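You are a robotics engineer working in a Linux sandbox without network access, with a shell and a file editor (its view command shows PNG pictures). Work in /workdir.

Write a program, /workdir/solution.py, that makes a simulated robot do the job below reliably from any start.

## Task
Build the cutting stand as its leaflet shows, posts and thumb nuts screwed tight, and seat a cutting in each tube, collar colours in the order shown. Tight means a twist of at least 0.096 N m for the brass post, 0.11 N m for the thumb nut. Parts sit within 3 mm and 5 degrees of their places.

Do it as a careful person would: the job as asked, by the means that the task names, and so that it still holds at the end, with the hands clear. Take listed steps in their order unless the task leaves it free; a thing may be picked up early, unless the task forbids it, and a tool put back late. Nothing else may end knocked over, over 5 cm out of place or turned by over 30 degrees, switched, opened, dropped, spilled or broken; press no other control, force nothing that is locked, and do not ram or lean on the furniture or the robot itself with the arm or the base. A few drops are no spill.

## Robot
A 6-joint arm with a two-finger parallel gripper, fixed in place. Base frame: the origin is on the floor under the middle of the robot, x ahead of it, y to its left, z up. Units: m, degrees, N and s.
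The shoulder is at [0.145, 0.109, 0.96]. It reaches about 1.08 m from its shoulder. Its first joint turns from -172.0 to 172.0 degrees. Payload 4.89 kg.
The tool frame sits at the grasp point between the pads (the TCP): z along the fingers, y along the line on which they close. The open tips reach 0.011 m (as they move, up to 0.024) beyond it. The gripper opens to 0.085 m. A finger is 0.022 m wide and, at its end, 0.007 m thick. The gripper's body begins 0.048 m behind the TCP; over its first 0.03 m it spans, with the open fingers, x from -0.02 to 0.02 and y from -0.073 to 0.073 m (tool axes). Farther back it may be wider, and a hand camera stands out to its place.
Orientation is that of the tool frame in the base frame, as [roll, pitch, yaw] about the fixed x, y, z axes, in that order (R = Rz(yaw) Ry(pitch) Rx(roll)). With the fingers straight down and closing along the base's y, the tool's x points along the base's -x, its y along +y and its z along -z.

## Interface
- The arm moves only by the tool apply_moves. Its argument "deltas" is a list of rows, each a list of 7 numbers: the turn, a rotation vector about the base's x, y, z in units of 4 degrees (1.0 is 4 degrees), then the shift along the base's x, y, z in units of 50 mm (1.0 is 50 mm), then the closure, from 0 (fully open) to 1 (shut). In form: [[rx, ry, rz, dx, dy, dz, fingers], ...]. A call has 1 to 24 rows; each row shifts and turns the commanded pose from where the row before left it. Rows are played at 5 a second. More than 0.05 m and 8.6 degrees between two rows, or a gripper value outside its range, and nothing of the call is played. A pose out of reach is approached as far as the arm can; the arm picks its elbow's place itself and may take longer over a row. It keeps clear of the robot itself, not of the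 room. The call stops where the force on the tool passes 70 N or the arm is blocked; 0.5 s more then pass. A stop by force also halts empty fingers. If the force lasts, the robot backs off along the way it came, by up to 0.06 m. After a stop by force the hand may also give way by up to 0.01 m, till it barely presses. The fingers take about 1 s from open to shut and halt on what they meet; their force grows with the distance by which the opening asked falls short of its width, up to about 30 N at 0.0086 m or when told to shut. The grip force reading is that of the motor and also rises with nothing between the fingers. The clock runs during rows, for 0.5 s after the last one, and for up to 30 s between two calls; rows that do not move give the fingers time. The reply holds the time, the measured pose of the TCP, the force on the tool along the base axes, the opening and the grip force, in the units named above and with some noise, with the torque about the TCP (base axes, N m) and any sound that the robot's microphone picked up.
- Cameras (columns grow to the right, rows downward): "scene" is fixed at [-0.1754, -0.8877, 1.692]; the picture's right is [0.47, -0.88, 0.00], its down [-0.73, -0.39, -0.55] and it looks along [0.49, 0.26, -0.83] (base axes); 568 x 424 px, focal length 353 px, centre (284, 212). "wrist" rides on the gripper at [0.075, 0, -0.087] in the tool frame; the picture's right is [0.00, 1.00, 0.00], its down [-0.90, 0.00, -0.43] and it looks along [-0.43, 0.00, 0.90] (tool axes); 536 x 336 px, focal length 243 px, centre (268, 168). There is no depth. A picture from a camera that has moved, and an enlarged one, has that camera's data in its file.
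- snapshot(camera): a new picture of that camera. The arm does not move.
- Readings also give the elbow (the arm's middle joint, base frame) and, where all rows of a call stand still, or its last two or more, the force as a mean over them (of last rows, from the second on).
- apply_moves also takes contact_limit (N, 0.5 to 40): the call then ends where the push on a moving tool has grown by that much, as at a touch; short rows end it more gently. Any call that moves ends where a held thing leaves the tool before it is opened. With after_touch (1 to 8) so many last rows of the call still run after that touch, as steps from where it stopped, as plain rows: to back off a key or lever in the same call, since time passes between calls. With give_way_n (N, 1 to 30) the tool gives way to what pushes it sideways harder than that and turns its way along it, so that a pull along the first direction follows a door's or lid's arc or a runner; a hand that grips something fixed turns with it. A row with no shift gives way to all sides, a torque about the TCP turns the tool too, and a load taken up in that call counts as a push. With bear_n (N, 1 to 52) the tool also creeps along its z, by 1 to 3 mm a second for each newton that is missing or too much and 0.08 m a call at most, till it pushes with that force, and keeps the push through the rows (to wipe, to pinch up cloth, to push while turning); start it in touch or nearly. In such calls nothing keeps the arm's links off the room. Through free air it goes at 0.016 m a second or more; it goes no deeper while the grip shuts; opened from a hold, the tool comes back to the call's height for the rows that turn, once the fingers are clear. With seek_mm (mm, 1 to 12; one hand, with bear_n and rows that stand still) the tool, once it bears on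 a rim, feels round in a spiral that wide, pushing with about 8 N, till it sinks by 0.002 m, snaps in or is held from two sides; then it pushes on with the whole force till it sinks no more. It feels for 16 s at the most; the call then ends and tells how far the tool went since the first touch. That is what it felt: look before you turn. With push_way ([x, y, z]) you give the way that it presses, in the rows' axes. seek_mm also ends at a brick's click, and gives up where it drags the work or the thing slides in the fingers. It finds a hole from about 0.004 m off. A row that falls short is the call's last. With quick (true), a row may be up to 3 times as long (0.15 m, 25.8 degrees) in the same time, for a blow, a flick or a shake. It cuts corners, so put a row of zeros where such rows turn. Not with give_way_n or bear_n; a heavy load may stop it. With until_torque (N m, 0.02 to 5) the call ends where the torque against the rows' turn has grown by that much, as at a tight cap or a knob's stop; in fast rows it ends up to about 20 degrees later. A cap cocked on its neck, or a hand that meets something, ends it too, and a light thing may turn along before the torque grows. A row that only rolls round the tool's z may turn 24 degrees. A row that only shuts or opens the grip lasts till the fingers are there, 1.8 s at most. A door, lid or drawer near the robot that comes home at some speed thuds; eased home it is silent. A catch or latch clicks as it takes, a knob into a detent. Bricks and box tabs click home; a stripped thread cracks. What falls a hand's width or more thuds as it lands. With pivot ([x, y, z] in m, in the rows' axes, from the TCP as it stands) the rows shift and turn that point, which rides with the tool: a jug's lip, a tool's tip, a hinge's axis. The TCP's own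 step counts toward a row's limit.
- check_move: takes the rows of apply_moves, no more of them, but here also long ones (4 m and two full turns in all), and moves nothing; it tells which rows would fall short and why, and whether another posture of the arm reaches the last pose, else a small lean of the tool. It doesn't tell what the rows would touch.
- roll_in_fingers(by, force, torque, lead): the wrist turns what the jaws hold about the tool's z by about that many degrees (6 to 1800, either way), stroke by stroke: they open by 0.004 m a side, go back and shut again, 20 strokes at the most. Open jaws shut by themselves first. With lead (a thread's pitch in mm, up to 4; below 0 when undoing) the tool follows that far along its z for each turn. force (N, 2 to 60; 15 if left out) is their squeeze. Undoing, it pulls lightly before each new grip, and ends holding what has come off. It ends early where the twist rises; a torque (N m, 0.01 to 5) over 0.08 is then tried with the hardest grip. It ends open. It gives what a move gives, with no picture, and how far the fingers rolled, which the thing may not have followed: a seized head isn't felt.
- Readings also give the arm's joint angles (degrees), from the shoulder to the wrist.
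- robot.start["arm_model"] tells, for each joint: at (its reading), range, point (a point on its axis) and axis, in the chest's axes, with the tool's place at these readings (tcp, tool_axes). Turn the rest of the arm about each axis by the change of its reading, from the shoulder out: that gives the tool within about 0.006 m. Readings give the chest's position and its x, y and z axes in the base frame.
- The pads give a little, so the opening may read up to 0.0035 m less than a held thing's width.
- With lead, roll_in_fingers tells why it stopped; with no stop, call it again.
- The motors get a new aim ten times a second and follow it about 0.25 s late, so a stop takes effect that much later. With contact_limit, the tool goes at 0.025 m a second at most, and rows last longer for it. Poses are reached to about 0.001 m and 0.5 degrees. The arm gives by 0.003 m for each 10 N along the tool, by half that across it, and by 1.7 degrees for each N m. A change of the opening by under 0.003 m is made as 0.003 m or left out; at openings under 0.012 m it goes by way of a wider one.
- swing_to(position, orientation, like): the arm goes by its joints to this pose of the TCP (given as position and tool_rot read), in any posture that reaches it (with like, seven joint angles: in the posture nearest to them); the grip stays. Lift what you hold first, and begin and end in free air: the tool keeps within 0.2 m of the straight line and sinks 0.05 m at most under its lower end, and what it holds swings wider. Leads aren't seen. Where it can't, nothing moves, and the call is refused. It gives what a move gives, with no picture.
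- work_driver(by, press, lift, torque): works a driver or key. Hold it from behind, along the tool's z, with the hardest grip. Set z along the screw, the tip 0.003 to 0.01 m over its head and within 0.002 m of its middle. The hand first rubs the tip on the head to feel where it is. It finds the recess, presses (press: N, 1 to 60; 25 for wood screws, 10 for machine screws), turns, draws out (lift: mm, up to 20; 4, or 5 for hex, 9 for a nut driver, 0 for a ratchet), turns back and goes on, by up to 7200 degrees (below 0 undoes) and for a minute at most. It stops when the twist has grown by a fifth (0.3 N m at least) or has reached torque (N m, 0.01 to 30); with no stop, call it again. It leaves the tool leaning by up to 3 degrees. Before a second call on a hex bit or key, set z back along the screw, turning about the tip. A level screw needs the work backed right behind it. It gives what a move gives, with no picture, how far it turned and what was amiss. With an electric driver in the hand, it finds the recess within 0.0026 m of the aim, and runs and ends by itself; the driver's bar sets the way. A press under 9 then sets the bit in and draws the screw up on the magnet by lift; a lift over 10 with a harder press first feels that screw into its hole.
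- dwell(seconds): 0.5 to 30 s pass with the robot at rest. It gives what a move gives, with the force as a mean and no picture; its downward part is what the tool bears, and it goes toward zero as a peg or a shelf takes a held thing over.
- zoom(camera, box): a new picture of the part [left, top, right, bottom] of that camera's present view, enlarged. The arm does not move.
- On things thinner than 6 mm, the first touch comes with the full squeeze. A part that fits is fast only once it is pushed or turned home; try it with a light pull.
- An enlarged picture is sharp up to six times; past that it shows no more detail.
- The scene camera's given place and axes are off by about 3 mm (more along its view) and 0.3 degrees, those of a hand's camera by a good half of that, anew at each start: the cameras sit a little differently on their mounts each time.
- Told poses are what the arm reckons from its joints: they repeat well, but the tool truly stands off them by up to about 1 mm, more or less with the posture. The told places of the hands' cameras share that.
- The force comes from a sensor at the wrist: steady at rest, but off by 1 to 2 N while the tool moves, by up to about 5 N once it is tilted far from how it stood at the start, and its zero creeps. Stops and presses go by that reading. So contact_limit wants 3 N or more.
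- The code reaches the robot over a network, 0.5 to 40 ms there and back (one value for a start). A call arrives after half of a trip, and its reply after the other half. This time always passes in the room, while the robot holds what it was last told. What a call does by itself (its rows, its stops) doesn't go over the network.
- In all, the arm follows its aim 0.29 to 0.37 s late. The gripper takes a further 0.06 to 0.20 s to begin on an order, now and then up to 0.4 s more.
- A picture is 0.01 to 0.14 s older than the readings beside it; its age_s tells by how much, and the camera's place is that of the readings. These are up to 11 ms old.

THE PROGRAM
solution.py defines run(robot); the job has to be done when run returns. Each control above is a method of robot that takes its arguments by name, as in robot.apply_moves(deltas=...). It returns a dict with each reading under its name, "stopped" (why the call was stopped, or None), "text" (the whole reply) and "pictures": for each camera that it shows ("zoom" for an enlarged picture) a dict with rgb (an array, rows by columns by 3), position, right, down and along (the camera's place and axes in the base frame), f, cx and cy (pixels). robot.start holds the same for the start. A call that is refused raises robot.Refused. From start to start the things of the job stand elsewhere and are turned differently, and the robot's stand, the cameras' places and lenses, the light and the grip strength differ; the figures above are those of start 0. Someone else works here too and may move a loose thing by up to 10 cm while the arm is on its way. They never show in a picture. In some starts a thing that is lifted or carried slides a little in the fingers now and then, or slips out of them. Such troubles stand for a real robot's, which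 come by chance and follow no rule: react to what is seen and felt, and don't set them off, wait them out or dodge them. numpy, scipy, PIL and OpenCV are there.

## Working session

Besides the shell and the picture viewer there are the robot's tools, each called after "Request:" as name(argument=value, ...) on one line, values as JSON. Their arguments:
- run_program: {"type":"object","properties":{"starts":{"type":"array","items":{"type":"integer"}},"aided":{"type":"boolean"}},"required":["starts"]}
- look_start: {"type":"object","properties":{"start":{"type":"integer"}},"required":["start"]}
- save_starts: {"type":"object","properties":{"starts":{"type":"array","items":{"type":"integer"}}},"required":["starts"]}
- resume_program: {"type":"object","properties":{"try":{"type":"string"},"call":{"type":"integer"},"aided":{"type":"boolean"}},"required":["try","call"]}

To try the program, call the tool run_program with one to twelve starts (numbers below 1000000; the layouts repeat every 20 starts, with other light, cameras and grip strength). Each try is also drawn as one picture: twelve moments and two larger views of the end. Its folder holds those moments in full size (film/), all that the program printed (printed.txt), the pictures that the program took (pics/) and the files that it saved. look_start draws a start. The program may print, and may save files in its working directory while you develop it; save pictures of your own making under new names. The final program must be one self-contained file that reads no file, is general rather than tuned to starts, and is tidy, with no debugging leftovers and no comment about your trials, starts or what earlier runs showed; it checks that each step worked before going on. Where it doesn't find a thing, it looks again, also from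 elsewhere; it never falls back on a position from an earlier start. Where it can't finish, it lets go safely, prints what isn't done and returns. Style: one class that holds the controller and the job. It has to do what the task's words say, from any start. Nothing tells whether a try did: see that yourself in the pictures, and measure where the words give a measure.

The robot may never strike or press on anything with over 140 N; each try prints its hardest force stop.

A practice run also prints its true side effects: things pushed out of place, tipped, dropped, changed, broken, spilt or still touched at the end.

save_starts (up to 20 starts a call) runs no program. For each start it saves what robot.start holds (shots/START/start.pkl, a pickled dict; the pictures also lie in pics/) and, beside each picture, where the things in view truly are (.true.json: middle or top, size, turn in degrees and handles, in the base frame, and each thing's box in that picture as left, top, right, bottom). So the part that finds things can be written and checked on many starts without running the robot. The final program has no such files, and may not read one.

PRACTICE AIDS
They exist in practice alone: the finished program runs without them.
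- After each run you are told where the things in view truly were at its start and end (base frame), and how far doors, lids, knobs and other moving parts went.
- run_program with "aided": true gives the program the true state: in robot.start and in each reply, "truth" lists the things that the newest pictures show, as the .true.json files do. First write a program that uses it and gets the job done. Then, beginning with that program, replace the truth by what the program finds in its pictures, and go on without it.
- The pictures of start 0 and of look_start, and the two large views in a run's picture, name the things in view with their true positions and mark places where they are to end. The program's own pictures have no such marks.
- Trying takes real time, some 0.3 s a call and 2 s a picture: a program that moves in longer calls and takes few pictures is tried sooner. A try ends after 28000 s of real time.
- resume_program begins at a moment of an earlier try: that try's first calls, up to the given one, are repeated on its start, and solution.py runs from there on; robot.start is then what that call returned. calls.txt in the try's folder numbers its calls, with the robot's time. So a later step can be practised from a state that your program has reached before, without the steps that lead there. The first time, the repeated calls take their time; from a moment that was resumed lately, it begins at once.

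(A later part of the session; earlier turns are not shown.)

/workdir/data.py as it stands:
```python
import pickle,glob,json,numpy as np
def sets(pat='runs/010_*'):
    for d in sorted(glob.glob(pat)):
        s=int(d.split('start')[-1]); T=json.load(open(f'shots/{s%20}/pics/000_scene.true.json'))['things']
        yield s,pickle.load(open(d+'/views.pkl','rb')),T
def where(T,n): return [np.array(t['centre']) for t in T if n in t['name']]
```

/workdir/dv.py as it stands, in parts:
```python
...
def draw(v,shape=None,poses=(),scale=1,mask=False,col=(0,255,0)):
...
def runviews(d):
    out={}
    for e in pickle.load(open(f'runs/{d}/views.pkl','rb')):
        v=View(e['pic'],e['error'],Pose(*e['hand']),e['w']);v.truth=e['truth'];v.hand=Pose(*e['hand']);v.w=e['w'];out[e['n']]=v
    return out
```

```bash
cd /workdir && sed -n 420,900p job.py; cat hooks.py; cat dv.py
```

```text
        self.note("close", kind, *(found[0] if found else ()))
        hand = next(self.grasps(kind, found[0][1]), None) if found else None
        if hand is None:
            return False
        pose, drop = found[0][1], kind.high - kind.tips + 0.01
        hold = Pose(hand.p - pose.p, hand.R)
        self.travel(hand.raised(drop), 2)
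        views.append(self.picture(pose.p + kind.high / 2 * UP, 0.17 if kind is RAILS else 0.05))
        score, pose = self.refine(views, kind, pose)
        self.note("over", kind, score, pose)
        if score < 0.3:
            return False
        hand = Pose(pose.p + hold.p, spin("z", pose.yaw - found[0][1].yaw) @ hold.R)
        self.settle(hand.raised(drop))
        if self.shift((hand.p[2] - self.hand.p[2]) * UP, contact_limit=5):
            self.shift(drop * UP)
            return False
        self.settle(hand)
        inside = self.hand.inverse().times(pose)
        width = self.grip(0.024 if kind is CUTTINGS else 0)
        self.note("grip", kind, width, self.reply["finger_force"], self.reply["ft_force"])
        if not -0.007 * (kind is CUTTINGS) - 0.003 < width - kind.width < 0.003:
            self.let_go(kind, drop)
            return False
        inside = Pose(inside.p * [1, 0, 1], inside.R)
        self.held = kind, inside
        self.note("held0", kind, *self.in_hand())
        self.shift(kind.lift * UP, rest=2)
        score, pose = self.in_hand()
        self.note("held1", kind, score, pose)
        self.slid(score, pose)
        return self.holding()

    def holding(self):
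        if self.held is not None and self.reply["grip_width"] < 0.003:
            raise Unfinished("lost")
        return self.held is not None

    def in_hand(self):
        """Where the held part is in the fingers, by a new picture, and how sure that is."""
        kind, inside = self.held
        pose = self.hand.times(inside)
        view = self.picture(pose.at(0, 0, kind.high / 2), 0.17 if kind is RAILS else max(kind.high / 2, 0.028))
        turn = pose.R if kind is RAILS else np.c_[np.cross(self.hand.R[:, 1], pose.R[:, 2]), self.hand.R[:, 1], pose.R[:, 2]]
        places = pose.p - np.arange(-0.004, 0.04, 0.0007)[:, None] * UP
        place = places[likeness([view], kind.shape, places, turn, 0.0005).argmax()]
        pose = fit([view], kind.shape, Pose(place, turn), (0.0002, 0.0005, 0.002, 0, 0.01, 0))
        return rating([view], kind.shape, pose), pose

    def slid(self, score, pose):
        kind, inside = self.held
        nominal = self.hand.times(inside)
        if score > 0.4 and nominal.p[2] - pose.p[2] > 0.003:
            self.held = kind, self.hand.inverse().times(Pose(np.r_[nominal.p[:2], pose.p[2]], nominal.R))

    def fetch(self, kind, colour=None):
        for _ in range(3):
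            stock = self.candidates(kind, colour)
            while stock:
                if self.take(kind, stock.pop(0), colour):
                    return
            self.survey()
        raise Unfinished(f"no {colour + ' ' if colour else ''}{kind.name} could be picked up")

    def let_go(self, kind, rise):
        self.held = None
        self.grip(kind.width + (0.008 if kind is CUTTINGS else 0.014))
        self.shift(rise * UP)

    # Putting a part in its place

    def seat(self, kind, x):
        return Pose(self.base.at(x, 0, kind.seat), self.base.R)

    def over_seat(self, kind, x):
        """The pose of the hand that has the held part in its seat."""
        inside = self.held[1]
        if kind is RAILS:
            yaws = (0, 180)
        elif kind is CUTTINGS:
            yaws = (-self.row, 180 - self.row)
        else:
            own = bearing(-self.hand.R[:, 0]) - self.hand.times(inside).yaw
            yaws = np.array((0, 180, 90, -90) if kind is TUBES else (90, -90, 0, 180)) - own
        hands = [self.seat(kind, x).times(Pose(np.zeros(3), spin("z", yaw))).times(inside.inverse()) for yaw in yaws]
        hands = [hand for hand in hands if self.feasible(hand) and self.feasible(hand.raised(kind.entry + 0.01))]
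        if not hands:
            raise Unfinished(f"the place of the {kind.name} is out of reach")
        return hands[0] if kind is CUTTINGS else min(hands[:2], key=lambda hand: abs(self.posture(hand)[1]))

    def insert(self, kind, x):
        """Bring the held part over its place and lower it in; tells whether it went in."""
        self.check_stand()
        score, pose = self.in_hand()
        self.note("held2", kind, score, pose)
        self.slid(score, pose)
        if not self.holding():
            return False
        hand = self.over_seat(kind, x)
        self.travel(hand.raised(kind.entry + 0.012))
        self.settle(hand.raised(kind.entry + 0.006))
        self.note("held3", kind, *self.in_hand())
        if not self.holding():
            return False
        free = {POSTS.name: 0.0055, NUTS.name: 0.0075}.get(kind.name, 0.002)
        for attempt in range(3):
            self.shift((hand.p[2] - 0.003 - self.hand.p[2]) * UP, contact_limit=5)
            self.note("lowered", kind, self.hand.p - hand.p, self.reply["ft_force"])
            if self.hand.p[2] - hand.p[2] < free:
                return True
            if self.hand.p[2] - hand.p[2] < kind.entry - 0.004:
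                self.shift((hand.p[2] - 0.005 - self.hand.p[2]) * UP, contact_limit=10)
                self.note("pushed", kind, self.hand.p - hand.p, self.reply["ft_force"])
                if self.hand.p[2] - hand.p[2] < free:
                    return True
            self.call("apply_moves", deltas=[[0] * 6 + [self.fingers]] * 3, bear_n=8, seek_mm=4 + attempt, push_way=[0, 0, -1])
            self.note("sought", kind, self.hand.p - hand.p, self.reply["ft_force"])
            if self.hand.p[2] - hand.p[2] < free:
                return True
        return False

    def screw(self, kind, x):
        """Turn the post or nut down till it is tight; tells whether it is."""
        if self.hand.R[2, 2] > -0.999:
            self.let_go(kind, kind.high - kind.tips + 0.008)
            seat = self.seat(kind, x).raised(kind.tips + 0.024 + 0.005)
            hand = Pose(seat.p, tool(bearing(-self.hand.R[:, 0])))
            self.settle(hand.raised(kind.high - kind.tips + 0.008))
            self.shift((hand.p[2] - self.hand.p[2]) * UP, contact_limit=5)
        self.held = None
        for _ in range(4):
            self.call("roll_in_fingers", by=1440, force=15, torque=0.2, lead=1.0)
            self.note("rolled", kind, self.reply["fingers rolled"], self.reply["stopped"], self.hand.p - self.seat(kind, x).p)
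            if self.reply["stopped"]:
                break
        self.grip(0)
        twists = []
        for _ in range(12):
            self.play([Pose(self.hand.p, spin("z", -0.7) @ self.hand.R)], 2)
            twists.append(self.reply["torque"][2])
            if twists[-1] > 0.14:
                break
        self.note("twist", kind, twists)
        return twists[-1] > 0.14

    def mount_part(self, kind, x, colour=None):
        for _ in range(3):
            self.fetch(kind, colour)
            if not self.insert(kind, x):
                if self.held is not None:
                    raise Unfinished(f"the {kind.name} does not go in")
                self.survey()
                continue
            if kind is POSTS or kind is NUTS:
                self.screw(kind, x)
            self.let_go(kind, kind.high - kind.tips + 0.015)
            view = self.picture(self.seat(kind, x).at(0, 0, kind.high / 2), 0.17 if kind is RAILS else 0.05)
            self.note("placed", kind, *self.refine([view], kind, self.seat(kind, x)))
            self.built.append(kind.name)
            return
        raise Unfinished(f"the {kind.name} was lost again and again")

    def find_row(self):
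        """The way that the row of cuttings runs, away from the robot; their leaves stand across it."""
        places = np.array([pose.p for colour in COLLARS for pose in self.candidates(CUTTINGS, colour)[:1]])
        way = np.linalg.svd(places - places.mean(0))[2][0]
        self.row = bearing(way * np.sign(way @ (places.mean(0) - self.root)))

    def build(self):
        self.find_base()
        self.find_front()
        order = self.read_order()
        self.bring_base_within_reach()
        for x in STUDS:
            self.mount_part(POSTS, x)
        self.mount_part(RAILS, 0.0)
        for x in STUDS:
            self.mount_part(NUTS, x)
        for x in WELLS:
            self.mount_part(TUBES, x)
        self.find_row()
        for x, colour in zip(WELLS, order):
            self.mount_part(CUTTINGS, x, colour)
        self.check_stand()

    def note(self, *items):
        pass


import sys, pickle, traceback, time
np.set_printoptions(precision=4, suppress=True, linewidth=200)
NAMES = {"post": ("post", 0.0455), "thumb nut": ("nut", 0.008), "rail": ("rail", -0.006), "tube": ("glass", 0.0525), "cutting": ("cutting", -0.007)}


class Dev(StandBuilder):
    def __init__(self, robot):
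        self.n = 0; self.truth = []; self.log = open("log.txt", "w", buffering=1); self.views = []; self.last = {}
        super().__init__(robot)

    def call(self, control, **a):
        self.n += 1
        r = getattr(self.robot, control)(**a)
        self.reply.update(r)
        if r.get("pictures"): self.truth = r.get("truth") or []
        std = ('text','time','position','tool_rot','ft_force','torque','grip_width','finger_force','joint angles','elbow',"joints allow a turn about the tool's z of",'chest position','chest axes','truth','pictures','mean force')
        odd = {k: str(v)[:60] for k, v in r.items() if k not in std and v and not k.startswith("stopped in") and k not in ("fingers rolled", "strokes") and "as was asked" not in str(v)}
        if odd or "reach" in r["text"]: print("   !", self.n, control, odd, "REACH" if "reach" in r["text"] else "", r.get("position"), r.get("ft_force"), r.get("grip_width"), file=self.log)
        return r["stopped"]

    def picture(self, point, half):
        v = super().picture(point, half)
        self.views.append(dict(n=self.n, pic=self.reply["pictures"]["zoom"], hand=tuple(self.hand), w=self.reply["grip_width"], truth=self.truth, error=self.error))
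        return v

    def note(self, *items):
        out = []; kind = next((i for i in items if isinstance(i, Kind)), None)
        for i in items:
            if isinstance(i, Kind): out.append(i.name)
            elif isinstance(i, Pose):
                out.append(f"{i.p} yaw {i.yaw:.1f} tilt {np.degrees(np.arccos(min(1, i.R[2, 2]))):.1f}")
                name, h = NAMES[kind.name] if kind else ("base", -0.005)
                ts = [t for t in self.truth if name in t["name"]]
                if ts and items[0] not in ("leaflet", "slide"):
                    c = i.at(0, 0, h); t = min(ts, key=lambda t: np.linalg.norm(c - t["centre"]))
                    out.append(f"ERR {((c - t['centre']) * 1000).round(1)} tyaw {t['yaw']} ttilt {t['tilt']}")
                    if str(items[0]).startswith("held"):
                        out.append(f"TRUEIN {(self.hand.inverse().at(*t['centre']) * 1000).round(1)} NOM {(self.held[1].at(0, 0, h) * 1000).round(1)} w {self.reply['grip_width']}")
            elif isinstance(i, float): out.append(f"{i:.3f}")
            else: out.append(str(i))
        print(self.n, self.reply["time"], *out, file=self.log)


def run(robot):
    b = Dev(robot)
    try:
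        b.build()
        print("done", b.n, "calls", b.reply["time"], "s", round(time.process_time()), "cpu")
    except Exception as e:
        traceback.print_exc(file=b.log); print("FAILED", repr(e), len(b.built), b.n)
        robot.dwell(seconds=5); b.call("snapshot", camera="scene"); print("TRUTH", [(t["name"], t["centre"], t["tilt"]) for t in b.truth if t["tilt"] > 3], file=b.log)
    pickle.dump(b.views, open("views.pkl", "wb"))
from vis import *
from data import *
from geo import grid as montage
import time
np.set_printoptions(precision=4,suppress=True,linewidth=170)
def mk(item,err=np.zeros(6)):
    tag,pic,tr,d=item
    return View(pic,err,Pose(np.array(d['p']),Rotation.from_euler('xyz',d['r'],degrees=True).as_matrix()),d['w'])
def draw(v,shape=None,poses=(),scale=1,mask=False,col=(0,255,0)):
    im=v.rgb.copy()
    if mask: im[v.clear==0]=im[v.clear==0]//2+np.array([0,0,100],np.uint8)
    im=cv2.resize(im,None,fx=scale,fy=scale,interpolation=cv2.INTER_CUBIC)
    for q in poses:
        s=shape
        if not isinstance(q,Pose): s,q=q
        for u in v.project(outline(s,*q,v.eye)[0]):
            if np.all(np.abs(u)<5000):cv2.circle(im,tuple(int(a) for a in ((u+0.5)*scale-0.5)*16),12,col,-1,cv2.LINE_AA,4)
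    return im
def runviews(d):
    out={}
    for e in pickle.load(open(f'runs/{d}/views.pkl','rb')):
        v=View(e['pic'],e['error'],Pose(*e['hand']),e['w']);v.truth=e['truth'];v.hand=Pose(*e['hand']);v.w=e['w'];out[e['n']]=v
    return out
```

```bash
cd /workdir; ls runs; cat an.py | head -30; cat data.py | head -40
```

```text
002_start1
003_start16
004_start0
005_start0
006_start16
007_start16
008_start16
009_start16
010_start21
010_start23
010_start25
010_start27
010_start30
010_start35
010_start39
010_start46
011_start20
011_start36
012_start41
012_start42
012_start43
012_start44
012_start45
012_start47
012_start48
012_start59
import sys,re,glob,numpy as np
num=lambda s:np.array([float(x) for x in s.split()])
for d in sorted(glob.glob(sys.argv[1])):
    out=[];cur=None
    for l in open(d+'/log.txt'):
        m=re.match(r'(\d+) \S+ (held\d) (thumb nut|\w+) (\S+).*ttilt (\S+) TRUEIN \[(.*?)\] NOM \[(.*?)\] w (\S+)',l)
        if m:
            t=num(m[6])
            if m[2]=='held0': t0=t;cur=[m[3],m[1]]
            elif np.abs(t-t0).max()>2 or float(m[5])>2.5: out.append(f'{m[1]} {m[2]} {m[3]} sc{m[4]} d{(t-t0).round(1).tolist()} tilt{m[5]} w{m[8]}')
    print(d);[print('   ',o) for o in out]
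import pickle,glob,json,numpy as np
def sets(pat='runs/010_*'):
    for d in sorted(glob.glob(pat)):
        s=int(d.split('start')[-1]); T=json.load(open(f'shots/{s%20}/pics/000_scene.true.json'))['things']
        yield s,pickle.load(open(d+'/views.pkl','rb')),T
def where(T,n): return [np.array(t['centre']) for t in T if n in t['name']]
```

```bash
cd /workdir && grep -A400 -m1 "stock ('cutting'" runs/012_start43/log.txt | cut -c1-230
```

```text
310 961.8 stock ('cutting', 'yellow') [(0.62, array([ 0.5685, -0.3754,  0.8474]))]
310 961.8 stock ('cutting', 'white') [(0.55, array([ 0.4301, -0.2512,  0.8474])), (0.48, array([ 0.7123, -0.9804,  0.8474])), (0.36, array([ 0.3626, -0.3289,  0.8474]))]
310 961.8 stock ('cutting', 'red') [(0.64, array([ 0.615 , -0.4168,  0.8474]))]
310 961.8 stock ('cutting', 'blue') [(0.62, array([ 0.476 , -0.2926,  0.8474]))]
310 961.8 stock ('cutting', 'orange') [(0.66, array([ 0.5226, -0.334 ,  0.8474]))]
312 984.2 close cutting 0.691 [ 0.5682 -0.3756  0.8474] yaw 0.0 tilt 0.0 ERR [-0.8  1.4 -3.6] tyaw -42.0 ttilt 0
314 985.9 over cutting 0.744 [ 0.5679 -0.3756  0.8474] yaw 0.0 tilt 0.0 ERR [-1.1  1.4 -3.6] tyaw -42.0 ttilt 0
322 995.4 grip cutting 0.025 2.700 [-0.4, -0.8, 1.5]
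323 995.4 held0 cutting 0.532 [ 0.5649 -0.3729  0.8464] yaw 48.0 tilt 0.8 ERR [-3.   3.2 -4.6] tyaw -42.0 ttilt 0 TRUEIN [-0.  -0.1 30.6] NOM [-0.4  0.  33.9] w 0.0251
325 997.3 held1 cutting 0.568 [ 0.5666 -0.3729  0.9744] yaw 48.0 tilt 0.6 ERR [-1.3  3.2 -5.6] tyaw -42.0 ttilt 0 TRUEIN [ 0.  -0.6 31.2] NOM [-0.4  0.  33.9] w 0.0251
327 1000.4 stand 0.717 [ 0.3323 -0.6045  0.7704] yaw 103.2 tilt 0.0 ERR [ 0.3  0.5 -1.6] tyaw 103.0 ttilt 0
328 1000.4 held2 cutting 0.460 [ 0.333  -0.6034  0.9995] yaw 13.4 tilt 3.0 ERR [-0.3  1.6 -5.5] tyaw -77.0 ttilt 1 TRUEIN [-0.1 -0.2 30.7] NOM [-0.4  0.  33.9] w 0.0251
332 1007.6 held3 cutting 0.563 [ 0.3546 -0.7024  0.9372] yaw -167.1 tilt 0.9 ERR [-0.3 -0.4 -4.8] tyaw 103.0 ttilt 1 TRUEIN [-0.6 -0.3 31.1] NOM [-0.4  0.  33.9] w 0.0251
333 1011.3 lowered cutting [ 0.     -0.0005 -0.0019] [-0.9, -0.6, 3.8]
336 1013.3 placed cutting 0.771 [ 0.3546 -0.7018  0.8674] yaw 103.2 tilt 0.0 ERR [ 0.6  1.2 -3.6] tyaw 103.0 ttilt 0
339 1020.6 close cutting 0.644 [ 0.4294 -0.251   0.8474] yaw 0.0 tilt 0.0 ERR [-1.6  1.  -2.6] tyaw -42.0 ttilt 0
341 1022.4 over cutting 0.683 [ 0.4292 -0.2511  0.8474] yaw 0.0 tilt 0.0 ERR [-1.8  0.9 -2.6] tyaw -42.0 ttilt 0
348 1031.2 grip cutting 0.025 2.500 [-0.7, -1.0, 1.0]
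349 1031.2 held0 cutting 0.512 [ 0.4316 -0.2463  0.8413] yaw 48.1 tilt 5.5 ERR [ 2.   5.2 -8.7] tyaw -42.0 ttilt 0 TRUEIN [-1.  -0.4 31.1] NOM [-0.4  0.  33.4] w 0.0251
351 1033.1 held1 cutting 0.504 [ 0.429  -0.2475  0.9731] yaw 48.1 tilt 0.0 ERR [-0.   3.5 -6.9] tyaw -42.0 ttilt 0 TRUEIN [-0.4  0.2 31.3] NOM [-0.4  0.  33.4] w 0.0251
353 1036.4 stand 0.663 [ 0.3325 -0.6043  0.7704] yaw 103.2 tilt 0.0 ERR [ 0.5  0.7 -1.6] tyaw 103.0 ttilt 0
354 1036.4 held2 cutting 0.335 [ 0.3308 -0.6023  1.0029] yaw 13.2 tilt 5.3 ERR [-1.9  3.5 -5.1] tyaw -77.0 ttilt 0 TRUEIN [-0.7 -0.3 31.1] NOM [-0.4  0.  38.2] w 0.0251
358 1043.8 held3 cutting 0.509 [ 0.3445 -0.6535  0.9431] yaw -166.7 tilt 2.2 ERR [ 1.7 -0.4 -1.9] tyaw 103.0 ttilt 0 TRUEIN [-1.7 -0.4 31.8] NOM [-0.4  0.  38.2] w 0.0251
359 1047.5 lowered cutting [ 0.0003 -0.0005 -0.0022] [-0.1, -0.8, 0.6]
362 1049.8 placed cutting 0.654 [ 0.344  -0.6526  0.8674] yaw 103.2 tilt 0.0 ERR [ 1.   1.4 -2.6] tyaw 103.0 ttilt 0
365 1056.9 close cutting 0.498 [ 0.6117 -0.4191  0.8474] yaw 0.0 tilt 0.0 ERR [-3.3 -1.1  1.4] tyaw -42.0 ttilt 0
367 1058.6 over cutting 0.745 [ 0.6137 -0.4166  0.8474] yaw 0.0 tilt 0.0 ERR [-1.3  1.4  1.4] tyaw -42.0 ttilt 0
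371 1064.8 grip cutting 0.025 3.000 [-0.1, -0.8, 1.9]
372 1064.8 held0 cutting 0.471 [ 0.612  -0.415   0.8466] yaw 48.4 tilt 4.2 ERR [-2.4  1.6  0.7] tyaw -42.0 ttilt 0 TRUEIN [-0.4 -0.7 35.5] NOM [-0.5 -0.  33.7] w 0.0248
374 1066.7 held1 cutting 0.137 [ 0.6143 -0.4169  0.9794] yaw 48.4 tilt 2.5 ERR [ 1.1 -1.1  3.4] tyaw -42.0 ttilt 0 TRUEIN [-0.4  0.7 35.6] NOM [-0.5 -0.  33.7] w 0.0248
376 1069.8 stand 0.598 [ 0.3327 -0.6042  0.7704] yaw 103.3 tilt 0.0 ERR [ 0.7  0.8 -1.6] tyaw 103.0 ttilt 0
377 1069.8 held2 cutting 0.587 [ 0.3317 -0.6008  0.9991] yaw 12.9 tilt 2.3 ERR [-1.6  4.2  0.1] tyaw -78.0 ttilt 0 TRUEIN [-0.9 -0.6 36. ] NOM [-0.5 -0.  33.7] w 0.0248
381 1077.0 held3 cutting 0.410 [ 0.3332 -0.6058  0.9375] yaw -166.8 tilt 0.1 ERR [ 1.2 -0.8 -0.5] tyaw 103.0 ttilt 0 TRUEIN [-1.5  0.4 35.5] NOM [-0.5 -0.  33.7] w 0.0248
382 1080.8 lowered cutting [ 0.0003 -0.0004 -0.0014] [-0.9, -1.4, 3.7]
385 1083.1 placed cutting 0.755 [ 0.3315 -0.6042  0.8674] yaw 103.3 tilt 0.0 ERR [0.5 0.8 1.4] tyaw 103.0 ttilt 0
388 1090.4 close cutting 0.499 [ 0.4736 -0.2938  0.8474] yaw 0.0 tilt 0.0 ERR [-2.4 -0.8 -1.6] tyaw -42.0 ttilt 0
390 1092.2 over cutting 0.684 [ 0.4749 -0.2922  0.8474] yaw 0.0 tilt 0.0 ERR [-1.1  0.8 -1.6] tyaw -42.0 ttilt 0
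396 1100.0 grip cutting 0.025 1.900 [0.7, -0.4, 1.7]
397 1100.0 held0 cutting 0.394 [ 0.4744 -0.2917  0.8468] yaw 48.0 tilt 0.1 ERR [-0.6  0.3 -2.2] tyaw -42.0 ttilt 0 TRUEIN [-0.2 -0.2 32.7] NOM [ 0.  0. 34.] w 0.0248
399 1101.9 held1 cutting 0.410 [ 0.4752 -0.2922  0.9751] yaw 48.0 tilt 0.1 ERR [ 0.2 -0.2 -3.9] tyaw -42.0 ttilt 0 TRUEIN [-0.5  0.3 32.2] NOM [ 0.  0. 34.] w 0.0248
401 1105.0 stand 0.547 [ 0.3324 -0.6044  0.7704] yaw 103.2 tilt 0.0 ERR [ 0.4  0.6 -1.6] tyaw 103.0 ttilt 0
402 1105.0 held2 cutting 0.340 [ 0.3326 -0.6049  0.9967] yaw 13.3 tilt 0.7 ERR [ 0.5  0.1 -5.3] tyaw -77.0 ttilt 1 TRUEIN [ 0.4 -0.3 32.6] NOM [ 0.  0. 34.] w 0.0248
406 1112.4 held3 cutting 0.530 [ 0.3212 -0.556   0.9388] yaw -167.1 tilt 4.8 ERR [ 1.7  1.1 -2.1] tyaw 103.0 ttilt 0 TRUEIN [-1.3  0.5 32.7] NOM [ 0.  0. 34.] w 0.0248
407 1116.3 lowered cutting [ 0.0002 -0.001  -0.0012] [-0.5, -0.8, 2.9]
410 1118.5 placed cutting 0.552 [ 0.3211 -0.5559  0.8674] yaw 103.2 tilt 0.0 ERR [ 0.1  1.1 -1.6] tyaw 103.0 ttilt 1
413 1126.4 close cutting 0.696 [ 0.521  -0.3334  0.8474] yaw 0.0 tilt 0.0 ERR [-2.  -0.4  0.4] tyaw -42.0 ttilt 0
415 1128.2 over cutting 0.734 [ 0.5208 -0.3333  0.8474] yaw 0.0 tilt 0.0 ERR [-2.2 -0.3  0.4] tyaw -42.0 ttilt 0
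419 1134.3 grip cutting 0.025 2.300 [-0.1, -0.5, 1.1]
420 1134.3 held0 cutting 0.429 [ 0.5188 -0.3304  0.8444] yaw 48.5 tilt 0.5 ERR [-4.3  1.6 -2.6] tyaw -42.0 ttilt 0 TRUEIN [-2.2 -0.2 34.6] NOM [-0.3  0.  33.7] w 0.0248
422 1136.2 held1 cutting 0.579 [ 0.5214 -0.3278  0.9704] yaw 48.5 tilt 3.7 ERR [-0.3  4.6 -5.6] tyaw -42.0 ttilt 0 TRUEIN [-1.4 -0.2 34.9] NOM [-0.3  0.  33.7] w 0.0248
424 1139.3 stand 0.503 [ 0.3325 -0.6044  0.7704] yaw 103.2 tilt 0.0 ERR [ 0.5  0.6 -1.6] tyaw 103.0 ttilt 0
425 1139.3 held2 cutting 0.284 [ 0.3308 -0.6042  1.0042] yaw 13.0 tilt 0.5 ERR [-2.2  1.8 -2.8] tyaw -77.0 ttilt 1 TRUEIN [-2.2 -0.5 34.4] NOM [-0.4  0.  40.5] w 0.0248
430 1147.5 held3 cutting 0.509 [ 0.3098 -0.507   0.9436] yaw -167.1 tilt 0.3 ERR [ 1.8  0.  -1.4] tyaw 102.0 ttilt 0 TRUEIN [-2.1 -0.3 34.9] NOM [-0.4  0.  40.5] w 0.0248
431 1151.4 lowered cutting [ 0.0002  0.     -0.0033] [-0.1, -1.0, 1.5]
434 1153.7 placed cutting 0.724 [ 0.3098 -0.506   0.8674] yaw 103.2 tilt 0.0 ERR [2.8 2.  0.4] tyaw 103.0 ttilt 0
437 1160.0 stand 0.444 [ 0.3323 -0.6044  0.7704] yaw 103.1 tilt 0.0 ERR [ 0.3  0.6 -1.6] tyaw 103.0 ttilt 0
439 1161.5 stand 0.283 [ 0.4153 -0.453   0.7704] yaw 141.3 tilt 0.0 ERR [ 83.3 152.   -1.6] tyaw 103.0 ttilt 0
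442 1168.1 stand 0.355 [ 0.333  -0.6045  0.7704] yaw 103.3 tilt 0.0 ERR [ 1.   0.5 -1.6] tyaw 103.0 ttilt 0
444 1169.8 stand 0.385 [ 0.3327 -0.6043  0.7704] yaw 103.2 tilt 0.0 ERR [ 0.7  0.7 -1.6] tyaw 103.0 ttilt 0
Traceback (most recent call last):
  File "solution.py", line 952, in run
    b.build()
    ~~~~~~~^^
  File "solution.py", line 900, in build
    self.check_stand()
    ~~~~~~~~~~~~~~~~^^
  File "solution.py", line 629, in check_stand
    raise Unfinished("the stand is no longer to be seen")
<run_path>.Unfinished: the stand is no longer to be seen
TRUTH []
```

```bash
cd /workdir && ls runs/012_start43 runs/012_start43/film | head -40; cat > q1.py <<'E'
from dv import *
V=runviews('012_start43')
ims=[draw(V[n],mask=True) for n in (327,328,332,336,424,425,430,434,437,439,442,444)]
montage(ims,3,'view/q1.png') if False else None
import inspect,geo
print(inspect.getsource(geo.grid))
E
python q1.py
```

```text
runs/012_start43:
calls.txt
film
film.png
log.txt
pics
printed.txt
solution.py
views.pkl

runs/012_start43/film:
00_0s.png
01_27s.png
02_48s.png
03_75s.png
04_150s.png
05_236s.png
06_371s.png
07_540s.png
08_684s.png
09_876s.png
10_1036s.png
11_1176s.png
def grid(ims,n,out):
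    h=max(i.shape[0] for i in ims);w=max(i.shape[1] for i in ims)
    M=np.zeros((h*((len(ims)+n-1)//n),w*n,3),np.uint8)
    for k,i in enumerate(ims):M[k//n*h:k//n*h+i.shape[0],k%n*w:k%n*w+i.shape[1]]=i
    Image.fromarray(M).save(out)
```

```bash
cd /workdir && cat > q1.py <<'E'
from dv import *
V=runviews('012_start43')
ims=[draw(V[n]) for n in (327,328,332,336,424,425,430,434,437,439,442,444)]
montage(ims,3,'view/q1.png')
E
python q1.py
```

```text
(no output)
```

View /workdir/view/q1.png

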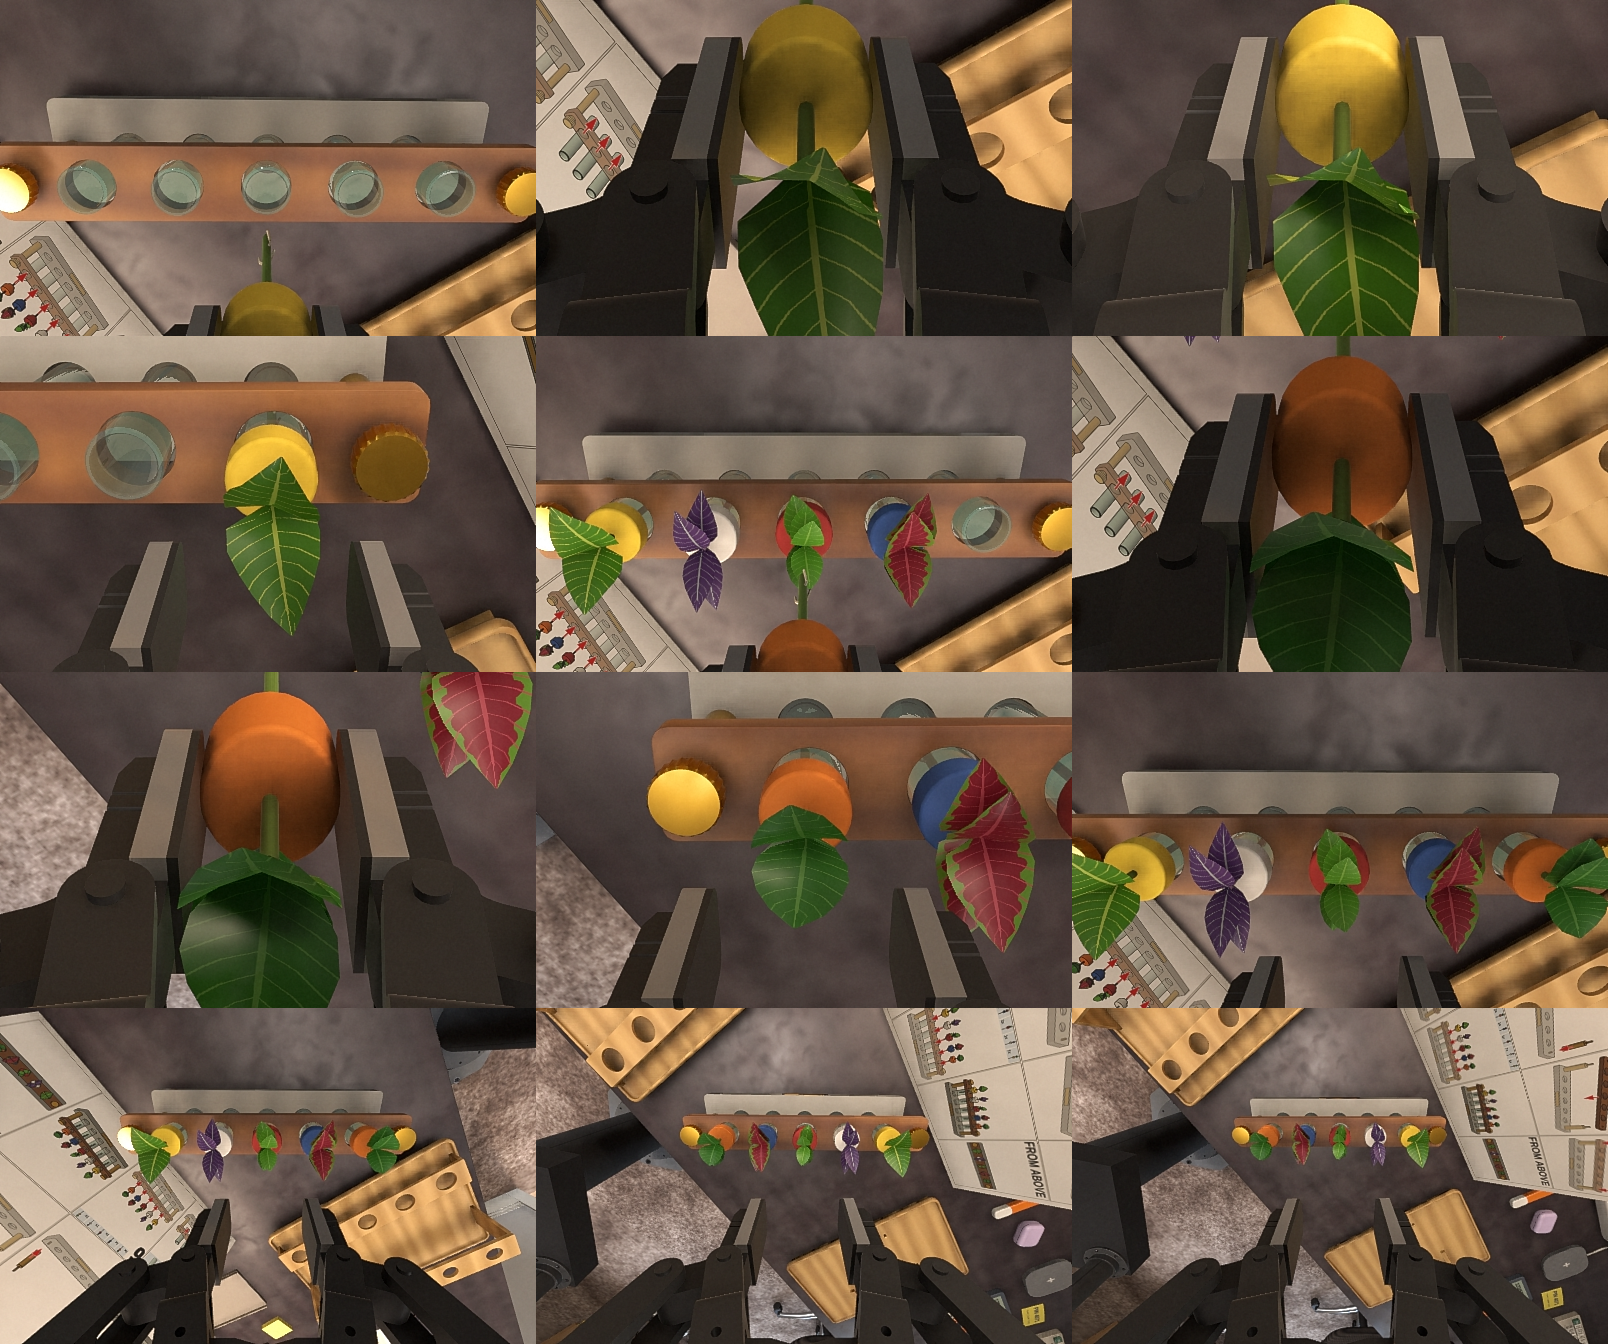

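View /workdir/runs/012_start43/film.png

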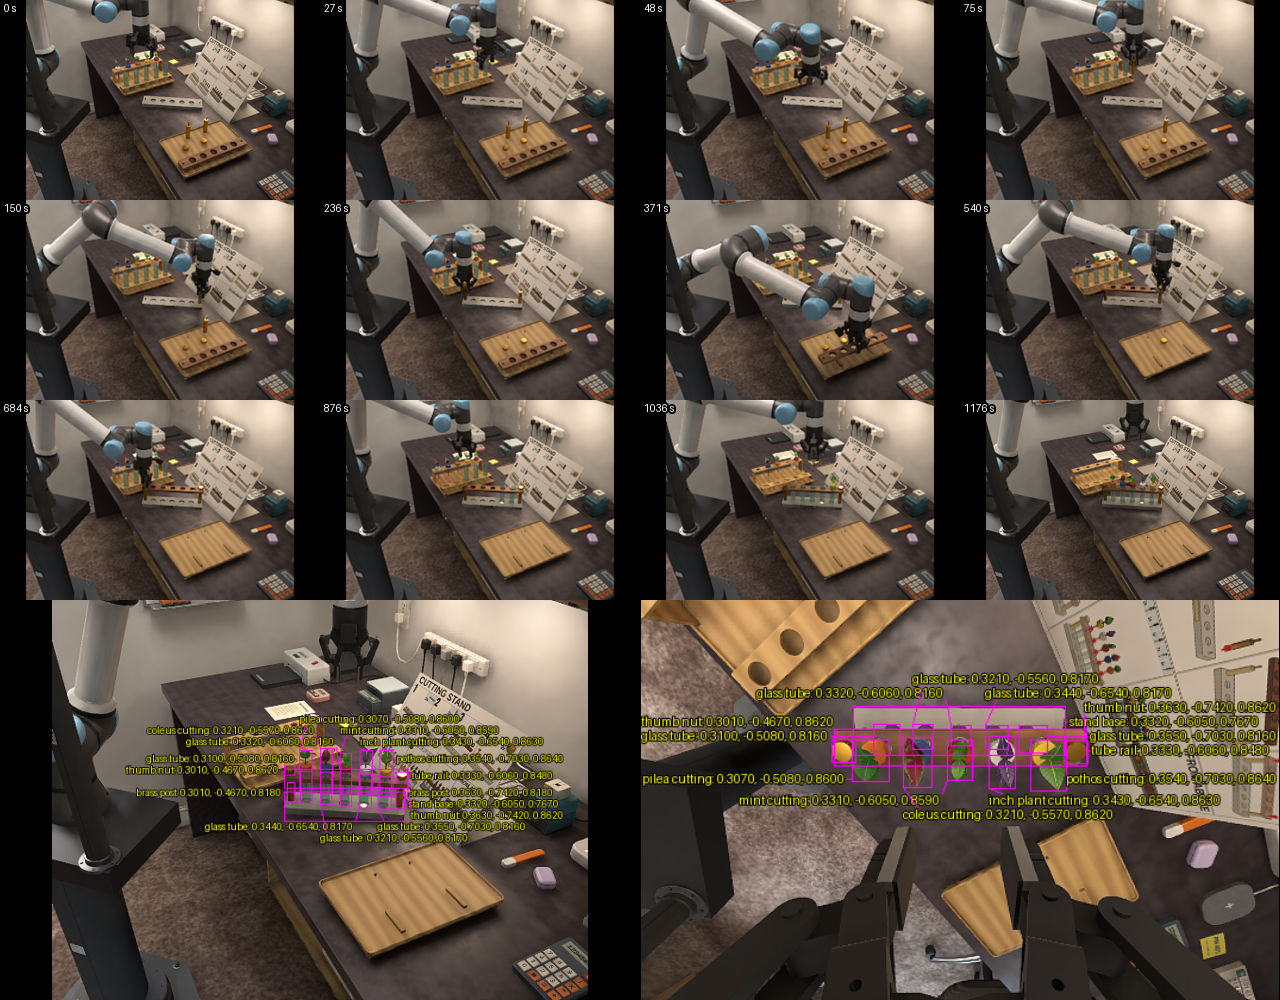

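```bash
cd /workdir && ls -ld --time-style=full-iso runs/012_*/ runs/011_*/ | cut -c30-; ls runs/012_start43/pics | wc -l; tail -3 runs/012_start43/calls.txt | cut -c1-200; cat runs/012_start43/printed.txt | cut -c1-200; grep -v stock runs/011_start20/log.txt | sed -n 4,40p | cut -c1-260
```

```text
 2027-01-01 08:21:53.574342579 +0000 runs/011_start20/
 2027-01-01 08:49:22.606412132 +0000 runs/011_start36/
 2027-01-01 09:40:45.286542154 +0000 runs/012_start41/
 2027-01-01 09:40:12.166540757 +0000 runs/012_start42/
 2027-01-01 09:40:37.746541836 +0000 runs/012_start43/
 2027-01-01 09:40:23.110541219 +0000 runs/012_start44/
 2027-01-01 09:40:13.330540807 +0000 runs/012_start45/
 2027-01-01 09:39:54.842540027 +0000 runs/012_start47/
 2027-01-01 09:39:27.278538864 +0000 runs/012_start48/
 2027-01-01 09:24:59.106502246 +0000 runs/012_start59/
286
444 1169.8 s zoom
445 1175.7 s dwell
446 1175.7 s snapshot
FAILED Unfinished('the stand is no longer to be seen') 15 444
   ! 7 zoom {'1.00 times; it has an f, cx and cy of its own': ''}  None None None
   ! 9 zoom {'1.00 times; it has an f, cx and cy of its own': ''}  None None None
   ! 11 zoom {'1.00 times; it has an f, cx and cy of its own': ''}  None None None
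   ! 13 zoom {'1.00 times; it has an f, cx and cy of its own': ''}  None None None
13 15.7 leaflet 0.805 [ 0.465  -0.8297  0.7491] yaw -132.5 tilt 60.0
   ! 16 zoom {'1.17 times; it has an f, cx and cy of its own': ''}  None None None
   ! 18 zoom {'1.16 times; it has an f, cx and cy of its own': ''}  None None None
   ! 20 zoom {'1.31 times; it has an f, cx and cy of its own': ''}  None None None
   ! 22 zoom {'1.16 times; it has an f, cx and cy of its own': ''}  None None None
   ! 24 zoom {'1.17 times; it has an f, cx and cy of its own': ''}  None None None
   ! 26 zoom {'1.80 times; it has an f, cx and cy of its own': ''}  None None None
26 44.3 base 0.957 [ 0.3819 -0.7101  0.7701] yaw 45.5 tilt 0.0 ERR [-0.1  0.9 -1.9] tyaw -134.0 ttilt 0 [ 1.7589  0.0684 -3.08   -3.3215 -0.7881  1.24  ]
   ! 28 zoom {'3.57 times; it has an f, cx and cy of its own': ''}  None None None
28 47.2 plate 0.4286978
   ! 30 zoom {'3.44 times; it has an f, cx and cy of its own': ''}  None None None
30 49.3 order ['yellow', 'white', 'red', 'blue', 'orange'] 0.042 0.091
   ! 32 zoom {'2.68 times; it has an f, cx and cy of its own': ''}  None None None
32 57.5 close post 0.819 [ 0.1417 -0.8167  0.7724] yaw 0.0 tilt 0.0 ERR [ 0.7  0.3 -1.1] tyaw -135.0 ttilt 0
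   ! 34 zoom {'2.52 times; it has an f, cx and cy of its own': ''}  None None None
34 60.4 over post 0.851 [ 0.1413 -0.8165  0.7723] yaw 0.0 tilt 0.0 ERR [ 0.3  0.5 -1.2] tyaw -135.0 ttilt 0
46 73.4 grip post 0.018 32.000 [0.8, 0.1, 1.1]
   ! 47 zoom {'1.92 times; it has an f, cx and cy of its own': ''}  None None None
47 73.4 held0 post 0.826 [ 0.14   -0.816   0.7734] yaw -84.3 tilt 0.2 ERR [-0.9  1.1 -1.1] tyaw -135.0 ttilt 0 TRUEIN [-0.1 -0.1 16.9] NOM [ 0.4  0.2 18.2] w 0.0179
   ! 49 zoom {'1.92 times; it has an f, cx and cy of its own': ''}  None None None
49 74.7 held1 post 0.444 [ 0.1406 -0.8155  0.7943] yaw -84.3 tilt 2.3 ERR [-0.  -0.3 20.8] tyaw -142.0 ttilt 0 TRUEIN [-0.2 -0.3 49. ] NOM [ 0.4  0.2 18.2] w 0.0055
   ! 50 snapshot {'taken': ''}  None None None
   ! 52 zoom {'1.00 times; it has an f, cx and cy of its own': ''}  None None None
   ! 54 zoom {'1.00 times; it has an f, cx and cy of its own': ''}  None None None
   ! 56 zoom {'1.00 times; it has an f, cx and cy of its own': ''}  None None None
   ! 58 zoom {'1.00 times; it has an f, cx and cy of its own': ''}  None None None
   ! 60 zoom {'1.00 times; it has an f, cx and cy of its own': ''}  None None None
   ! 62 zoom {'1.00 times; it has an f, cx and cy of its own': ''}  None None None
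   ! 63 apply_moves {'heard': 'thud'}  [0.2016, -0.8795, 0.9591] [-0.6, -0.8, 1.2] 0.038
   ! 64 zoom {'2.67 times; it has an f, cx and cy of its own': ''}  None None None
64 99.2 close post 0.832 [ 0.2052 -0.8802  0.7733] yaw 0.0 tilt 0.0 ERR [ 0.2  0.8 -0.2] tyaw -135.0 ttilt 0
   ! 66 zoom {'2.53 times; it has an f, cx and cy of its own': ''}  None None None
66 102.1 over post 0.806 [ 0.2052 -0.8802  0.7715] yaw 0.0 tilt 0.0 ERR [ 0.2  0.8 -2. ] tyaw -135.0 ttilt 0
```

```bash
cd /workdir && for s in 42 44; do echo == $s; grep -E "^   !|grip cutting|held[01] cutting" runs/012_start$s/log.txt | grep -v roll_in | tail -24 | cut -c1-250; done; python an.py 'runs/012_*' | cut -c1-150
```

```text
== 42
322 1003.7 grip cutting 0.025 3.000 [0.4, 0.6, 4.0]
323 1003.7 held0 cutting 0.515 [ 0.5841 -0.4313  0.8472] yaw 48.2 tilt 1.3 ERR [-1.8  0.8 -3.8] tyaw -42.0 ttilt 0 TRUEIN [-0.5 -0.5 30.3] NOM [ 0.2 -0.  33.9] w 0.0252
325 1005.7 held1 cutting 0.475 [ 0.5846 -0.4317  0.9762] yaw 48.2 tilt 0.4 ERR [-1.4  0.3 -3.8] tyaw -42.0 ttilt 0 TRUEIN [-0.5 -0.3 30.8] NOM [ 0.2 -0.  33.9] w 0.0252
345 1032.1 grip cutting 0.025 3.000 [1.6, -0.1, 1.6]
346 1032.1 held0 cutting 0.354 [ 0.4471 -0.3078  0.8464] yaw 48.2 tilt 0.0 ERR [-0.9 -0.7 -3.6] tyaw -42.0 ttilt 0 TRUEIN [-1.2 -0.7 31.2] NOM [ 0.1 -0.  33.8] w 0.0252
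348 1034.1 held1 cutting 0.407 [ 0.4463 -0.3077  0.9761] yaw 48.2 tilt 3.2 ERR [-2.  -1.  -3.9] tyaw -42.0 ttilt 0 TRUEIN [-1.6 -0.5 31. ] NOM [ 0.1 -0.  33.8] w 0.0252
369 1061.0 grip cutting 0.025 3.200 [0.7, -0.4, 1.3]
370 1061.0 held0 cutting 0.460 [ 0.6322 -0.474   0.8473] yaw 48.2 tilt 2.5 ERR [ 0.  -0.2  1.4] tyaw -42.0 ttilt 0 TRUEIN [ 0.1 -0.1 35.3] NOM [-0.1  0.  33.9] w 0.0252
   ! 371 apply_moves {'stopped': 'stopped in row 6: the held thing left the tool; the commande', 'heard': 'thud'}  [0.6318, -0.4733, 1.0041] [1.6, -0.2, 0.5] 0.0244
372 1063.4 held1 cutting -0.005 [ 0.6331 -0.4744  0.9386] yaw 48.2 tilt 0.2 ERR [ 1.2 -1.3 92.6] tyaw -42.0 ttilt 0 TRUEIN [ -0.1   0.3 165.1] NOM [-0.1  0.  33.9] w 0.0244
391 1088.2 grip cutting 0.024 3.600 [1.0, -0.1, 0.5]
392 1088.2 held0 cutting 0.486 [ 0.4933 -0.3498  0.8468] yaw 48.2 tilt 4.0 ERR [-1.1 -1.1 -2.2] tyaw -42.0 ttilt 0 TRUEIN [-0.8 -0.4 32.2] NOM [ 0.2 -0.  33.7] w 0.0244
394 1090.2 held1 cutting 0.332 [ 0.4934 -0.3499  0.9766] yaw 48.2 tilt 3.8 ERR [-0.9 -1.3 -2.3] tyaw -42.0 ttilt 0 TRUEIN [-0.9 -0.7 32.2] NOM [ 0.2 -0.  33.7] w 0.0244
413 1116.0 grip cutting 0.025 3.400 [1.3, -0.8, 1.3]
414 1116.0 held0 cutting 0.566 [ 0.5405 -0.3894  0.8437] yaw 48.2 tilt 0.2 ERR [-0.5 -0.4 -3.3] tyaw -42.0 ttilt 0 TRUEIN [-2.5 -0.4 34.3] NOM [-0.1 -0.  33.9] w 0.0252
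416 1118.0 held1 cutting 0.653 [ 0.5404 -0.3886  0.9718] yaw 48.2 tilt 0.2 ERR [-0.6  0.4 -5.2] tyaw -42.0 ttilt 0 TRUEIN [-2.8 -0.4 34.2] NOM [-0.1 -0.  33.9] w 0.0252
== 44
   ! 107 apply_moves {'stopped': 'stopped in row 3: it sank and bears again, or is held from t', 'the tool went since the first touch': '[-0.0016, 0.0009, -0.0109]'}  [0.4166, -0.6952, 0.8607] [-0.3, -1.2, 0.6] 0.0439
   ! 157 apply_moves {'the tool went since the first touch': '[-0.0017, 0.0001, -0.0045]'}  [0.3158, -0.7941, 0.8854] [8.8, 2.3, 8.6] 0.0256
321 988.1 grip cutting 0.024 4.500 [-1.0, -0.3, 2.0]
322 988.1 held0 cutting 0.449 [ 0.6796 -0.4409  0.8469] yaw 46.2 tilt 5.6 ERR [-0.9 -1.4 -4. ] tyaw -44.0 ttilt 0 TRUEIN [-0.9 -0.1 32. ] NOM [-0.  -0.  34.3] w 0.0236
324 990.0 held1 cutting 0.395 [ 0.6793 -0.4405  0.9772] yaw 46.2 tilt 3.3 ERR [-1.  -1.7 -2.8] tyaw -44.0 ttilt 0 TRUEIN [-1.6  0.3 32.5] NOM [-0.  -0.  34.3] w 0.0236
   ! 347 apply_moves {'stopped': 'stopped in row 1: the held thing left the tool; the commande'}  [0.5456, -0.3119, 0.8747] [-1.0, -0.3, 0.1] 0.0252
347 1019.8 grip cutting 0.025 7.900 [-1.0, -0.3, 0.1]
348 1019.8 held0 cutting 0.298 [ 0.5459 -0.3121  0.8479] yaw 45.8 tilt 4.7 ERR [-1.5 -2.5 -2.1] tyaw -44.0 ttilt 0 TRUEIN [-2.3  0.2 31.7] NOM [-0.  -0.  34.2] w 0.0252
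   ! 349 apply_moves {'stopped': 'stopped in row 4: the held thing left the tool; the commande'}  [0.5455, -0.3117, 0.9731] [-0.8, -0.5, -0.4] 0.0245
350 1021.0 held1 cutting 0.023 [ 0.5455 -0.3116  0.9267] yaw 45.8 tilt 0.3 ERR [-0.5 -2.6 76.7] tyaw -44.0 ttilt 0 TRUEIN [ -2.3   1.5 130.1] NOM [-0.  -0.  34.2] w 0.0245
375 1051.6 grip cutting 0.024 4.200 [-0.6, -0.4, 0.4]
376 1051.6 held0 cutting 0.312 [ 0.727  -0.4827  0.842 ] yaw 45.8 tilt 5.7 ERR [ 2.5 -0.2 -4. ] tyaw -44.0 ttilt 0 TRUEIN [-1.2  1.2 36.5] NOM [-0.2  0.  33.7] w 0.0236
378 1053.6 held1 cutting 0.347 [ 0.7236 -0.4842  0.9768] yaw 45.8 tilt 4.6 ERR [-0.8 -1.6  0.8] tyaw -44.0 ttilt 0 TRUEIN [-1.3  0.8 36. ] NOM [-0.2  0.  33.7] w 0.0236
397 1078.6 grip cutting 0.023 5.100 [-0.4, -0.1, 0.2]
398 1078.6 held0 cutting 0.475 [ 0.5912 -0.3555  0.8476] yaw 45.9 tilt 5.5 ERR [-0.3 -2.  -1.4] tyaw -44.0 ttilt 0 TRUEIN [-0.6  0.3 33.6] NOM [ 0.4  0.  33.8] w 0.0232
400 1080.5 held1 cutting 0.318 [ 0.5905 -0.3553  0.976 ] yaw 45.9 tilt 6.3 ERR [-1.1 -1.9 -1.9] tyaw -44.0 ttilt 0 TRUEIN [-0.9  0.2 34.1] NOM [ 0.4  0.  33.8] w 0.0232
420 1106.6 grip cutting 0.025 2.700 [-0.4, 0.0, 0.5]
421 1106.6 held0 cutting 0.534 [ 0.6359 -0.399   0.8461] yaw 46.1 tilt 7.9 ERR [-1.8 -3.7 -0.9] tyaw -44.0 ttilt 0 TRUEIN [-3.   0.4 35.7] NOM [-0.1  0.  33.9] w 0.0248
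423 1108.5 held1 cutting 0.419 [ 0.6342 -0.3973  0.9761] yaw 46.1 tilt 5.6 ERR [-3.2 -2.8 -0.9] tyaw -44.0 ttilt 0 TRUEIN [-3.7  0.7 35.5] NOM [-0.1  0.  33.9] w 0.0248
runs/012_start41
runs/012_start42
    372 held1 cutting sc-0.005 d[-0.2, 0.4, 129.8] tilt0 w0.0244
    375 held2 cutting sc0.309 d[-1.9, 49.2, 129.9] tilt0 w0.0244
    379 held3 cutting sc0.227 d[-1.0, 49.8, 67.9] tilt0 w0.0244
runs/012_start43
runs/012_start44
    350 held1 cutting sc0.023 d[0.0, 1.3, 98.4] tilt0 w0.0245
    353 held2 cutting sc0.403 d[0.9, 99.5, 132.5] tilt0 w0.0239
    358 held3 cutting sc0.249 d[2.2, 49.7, 72.1] tilt0 w0.0239
runs/012_start45
    213 held2 tube sc0.684 d[0.4, -0.3, 2.4] tilt1 w0.0264
    216 held3 tube sc0.651 d[0.0, -0.5, 2.2] tilt0 w0.0264
runs/012_start47
runs/012_start48
runs/012_start59
    83 held2 post sc0.913 d[0.1, -0.1, 0.1] tilt16 w0.0177
```

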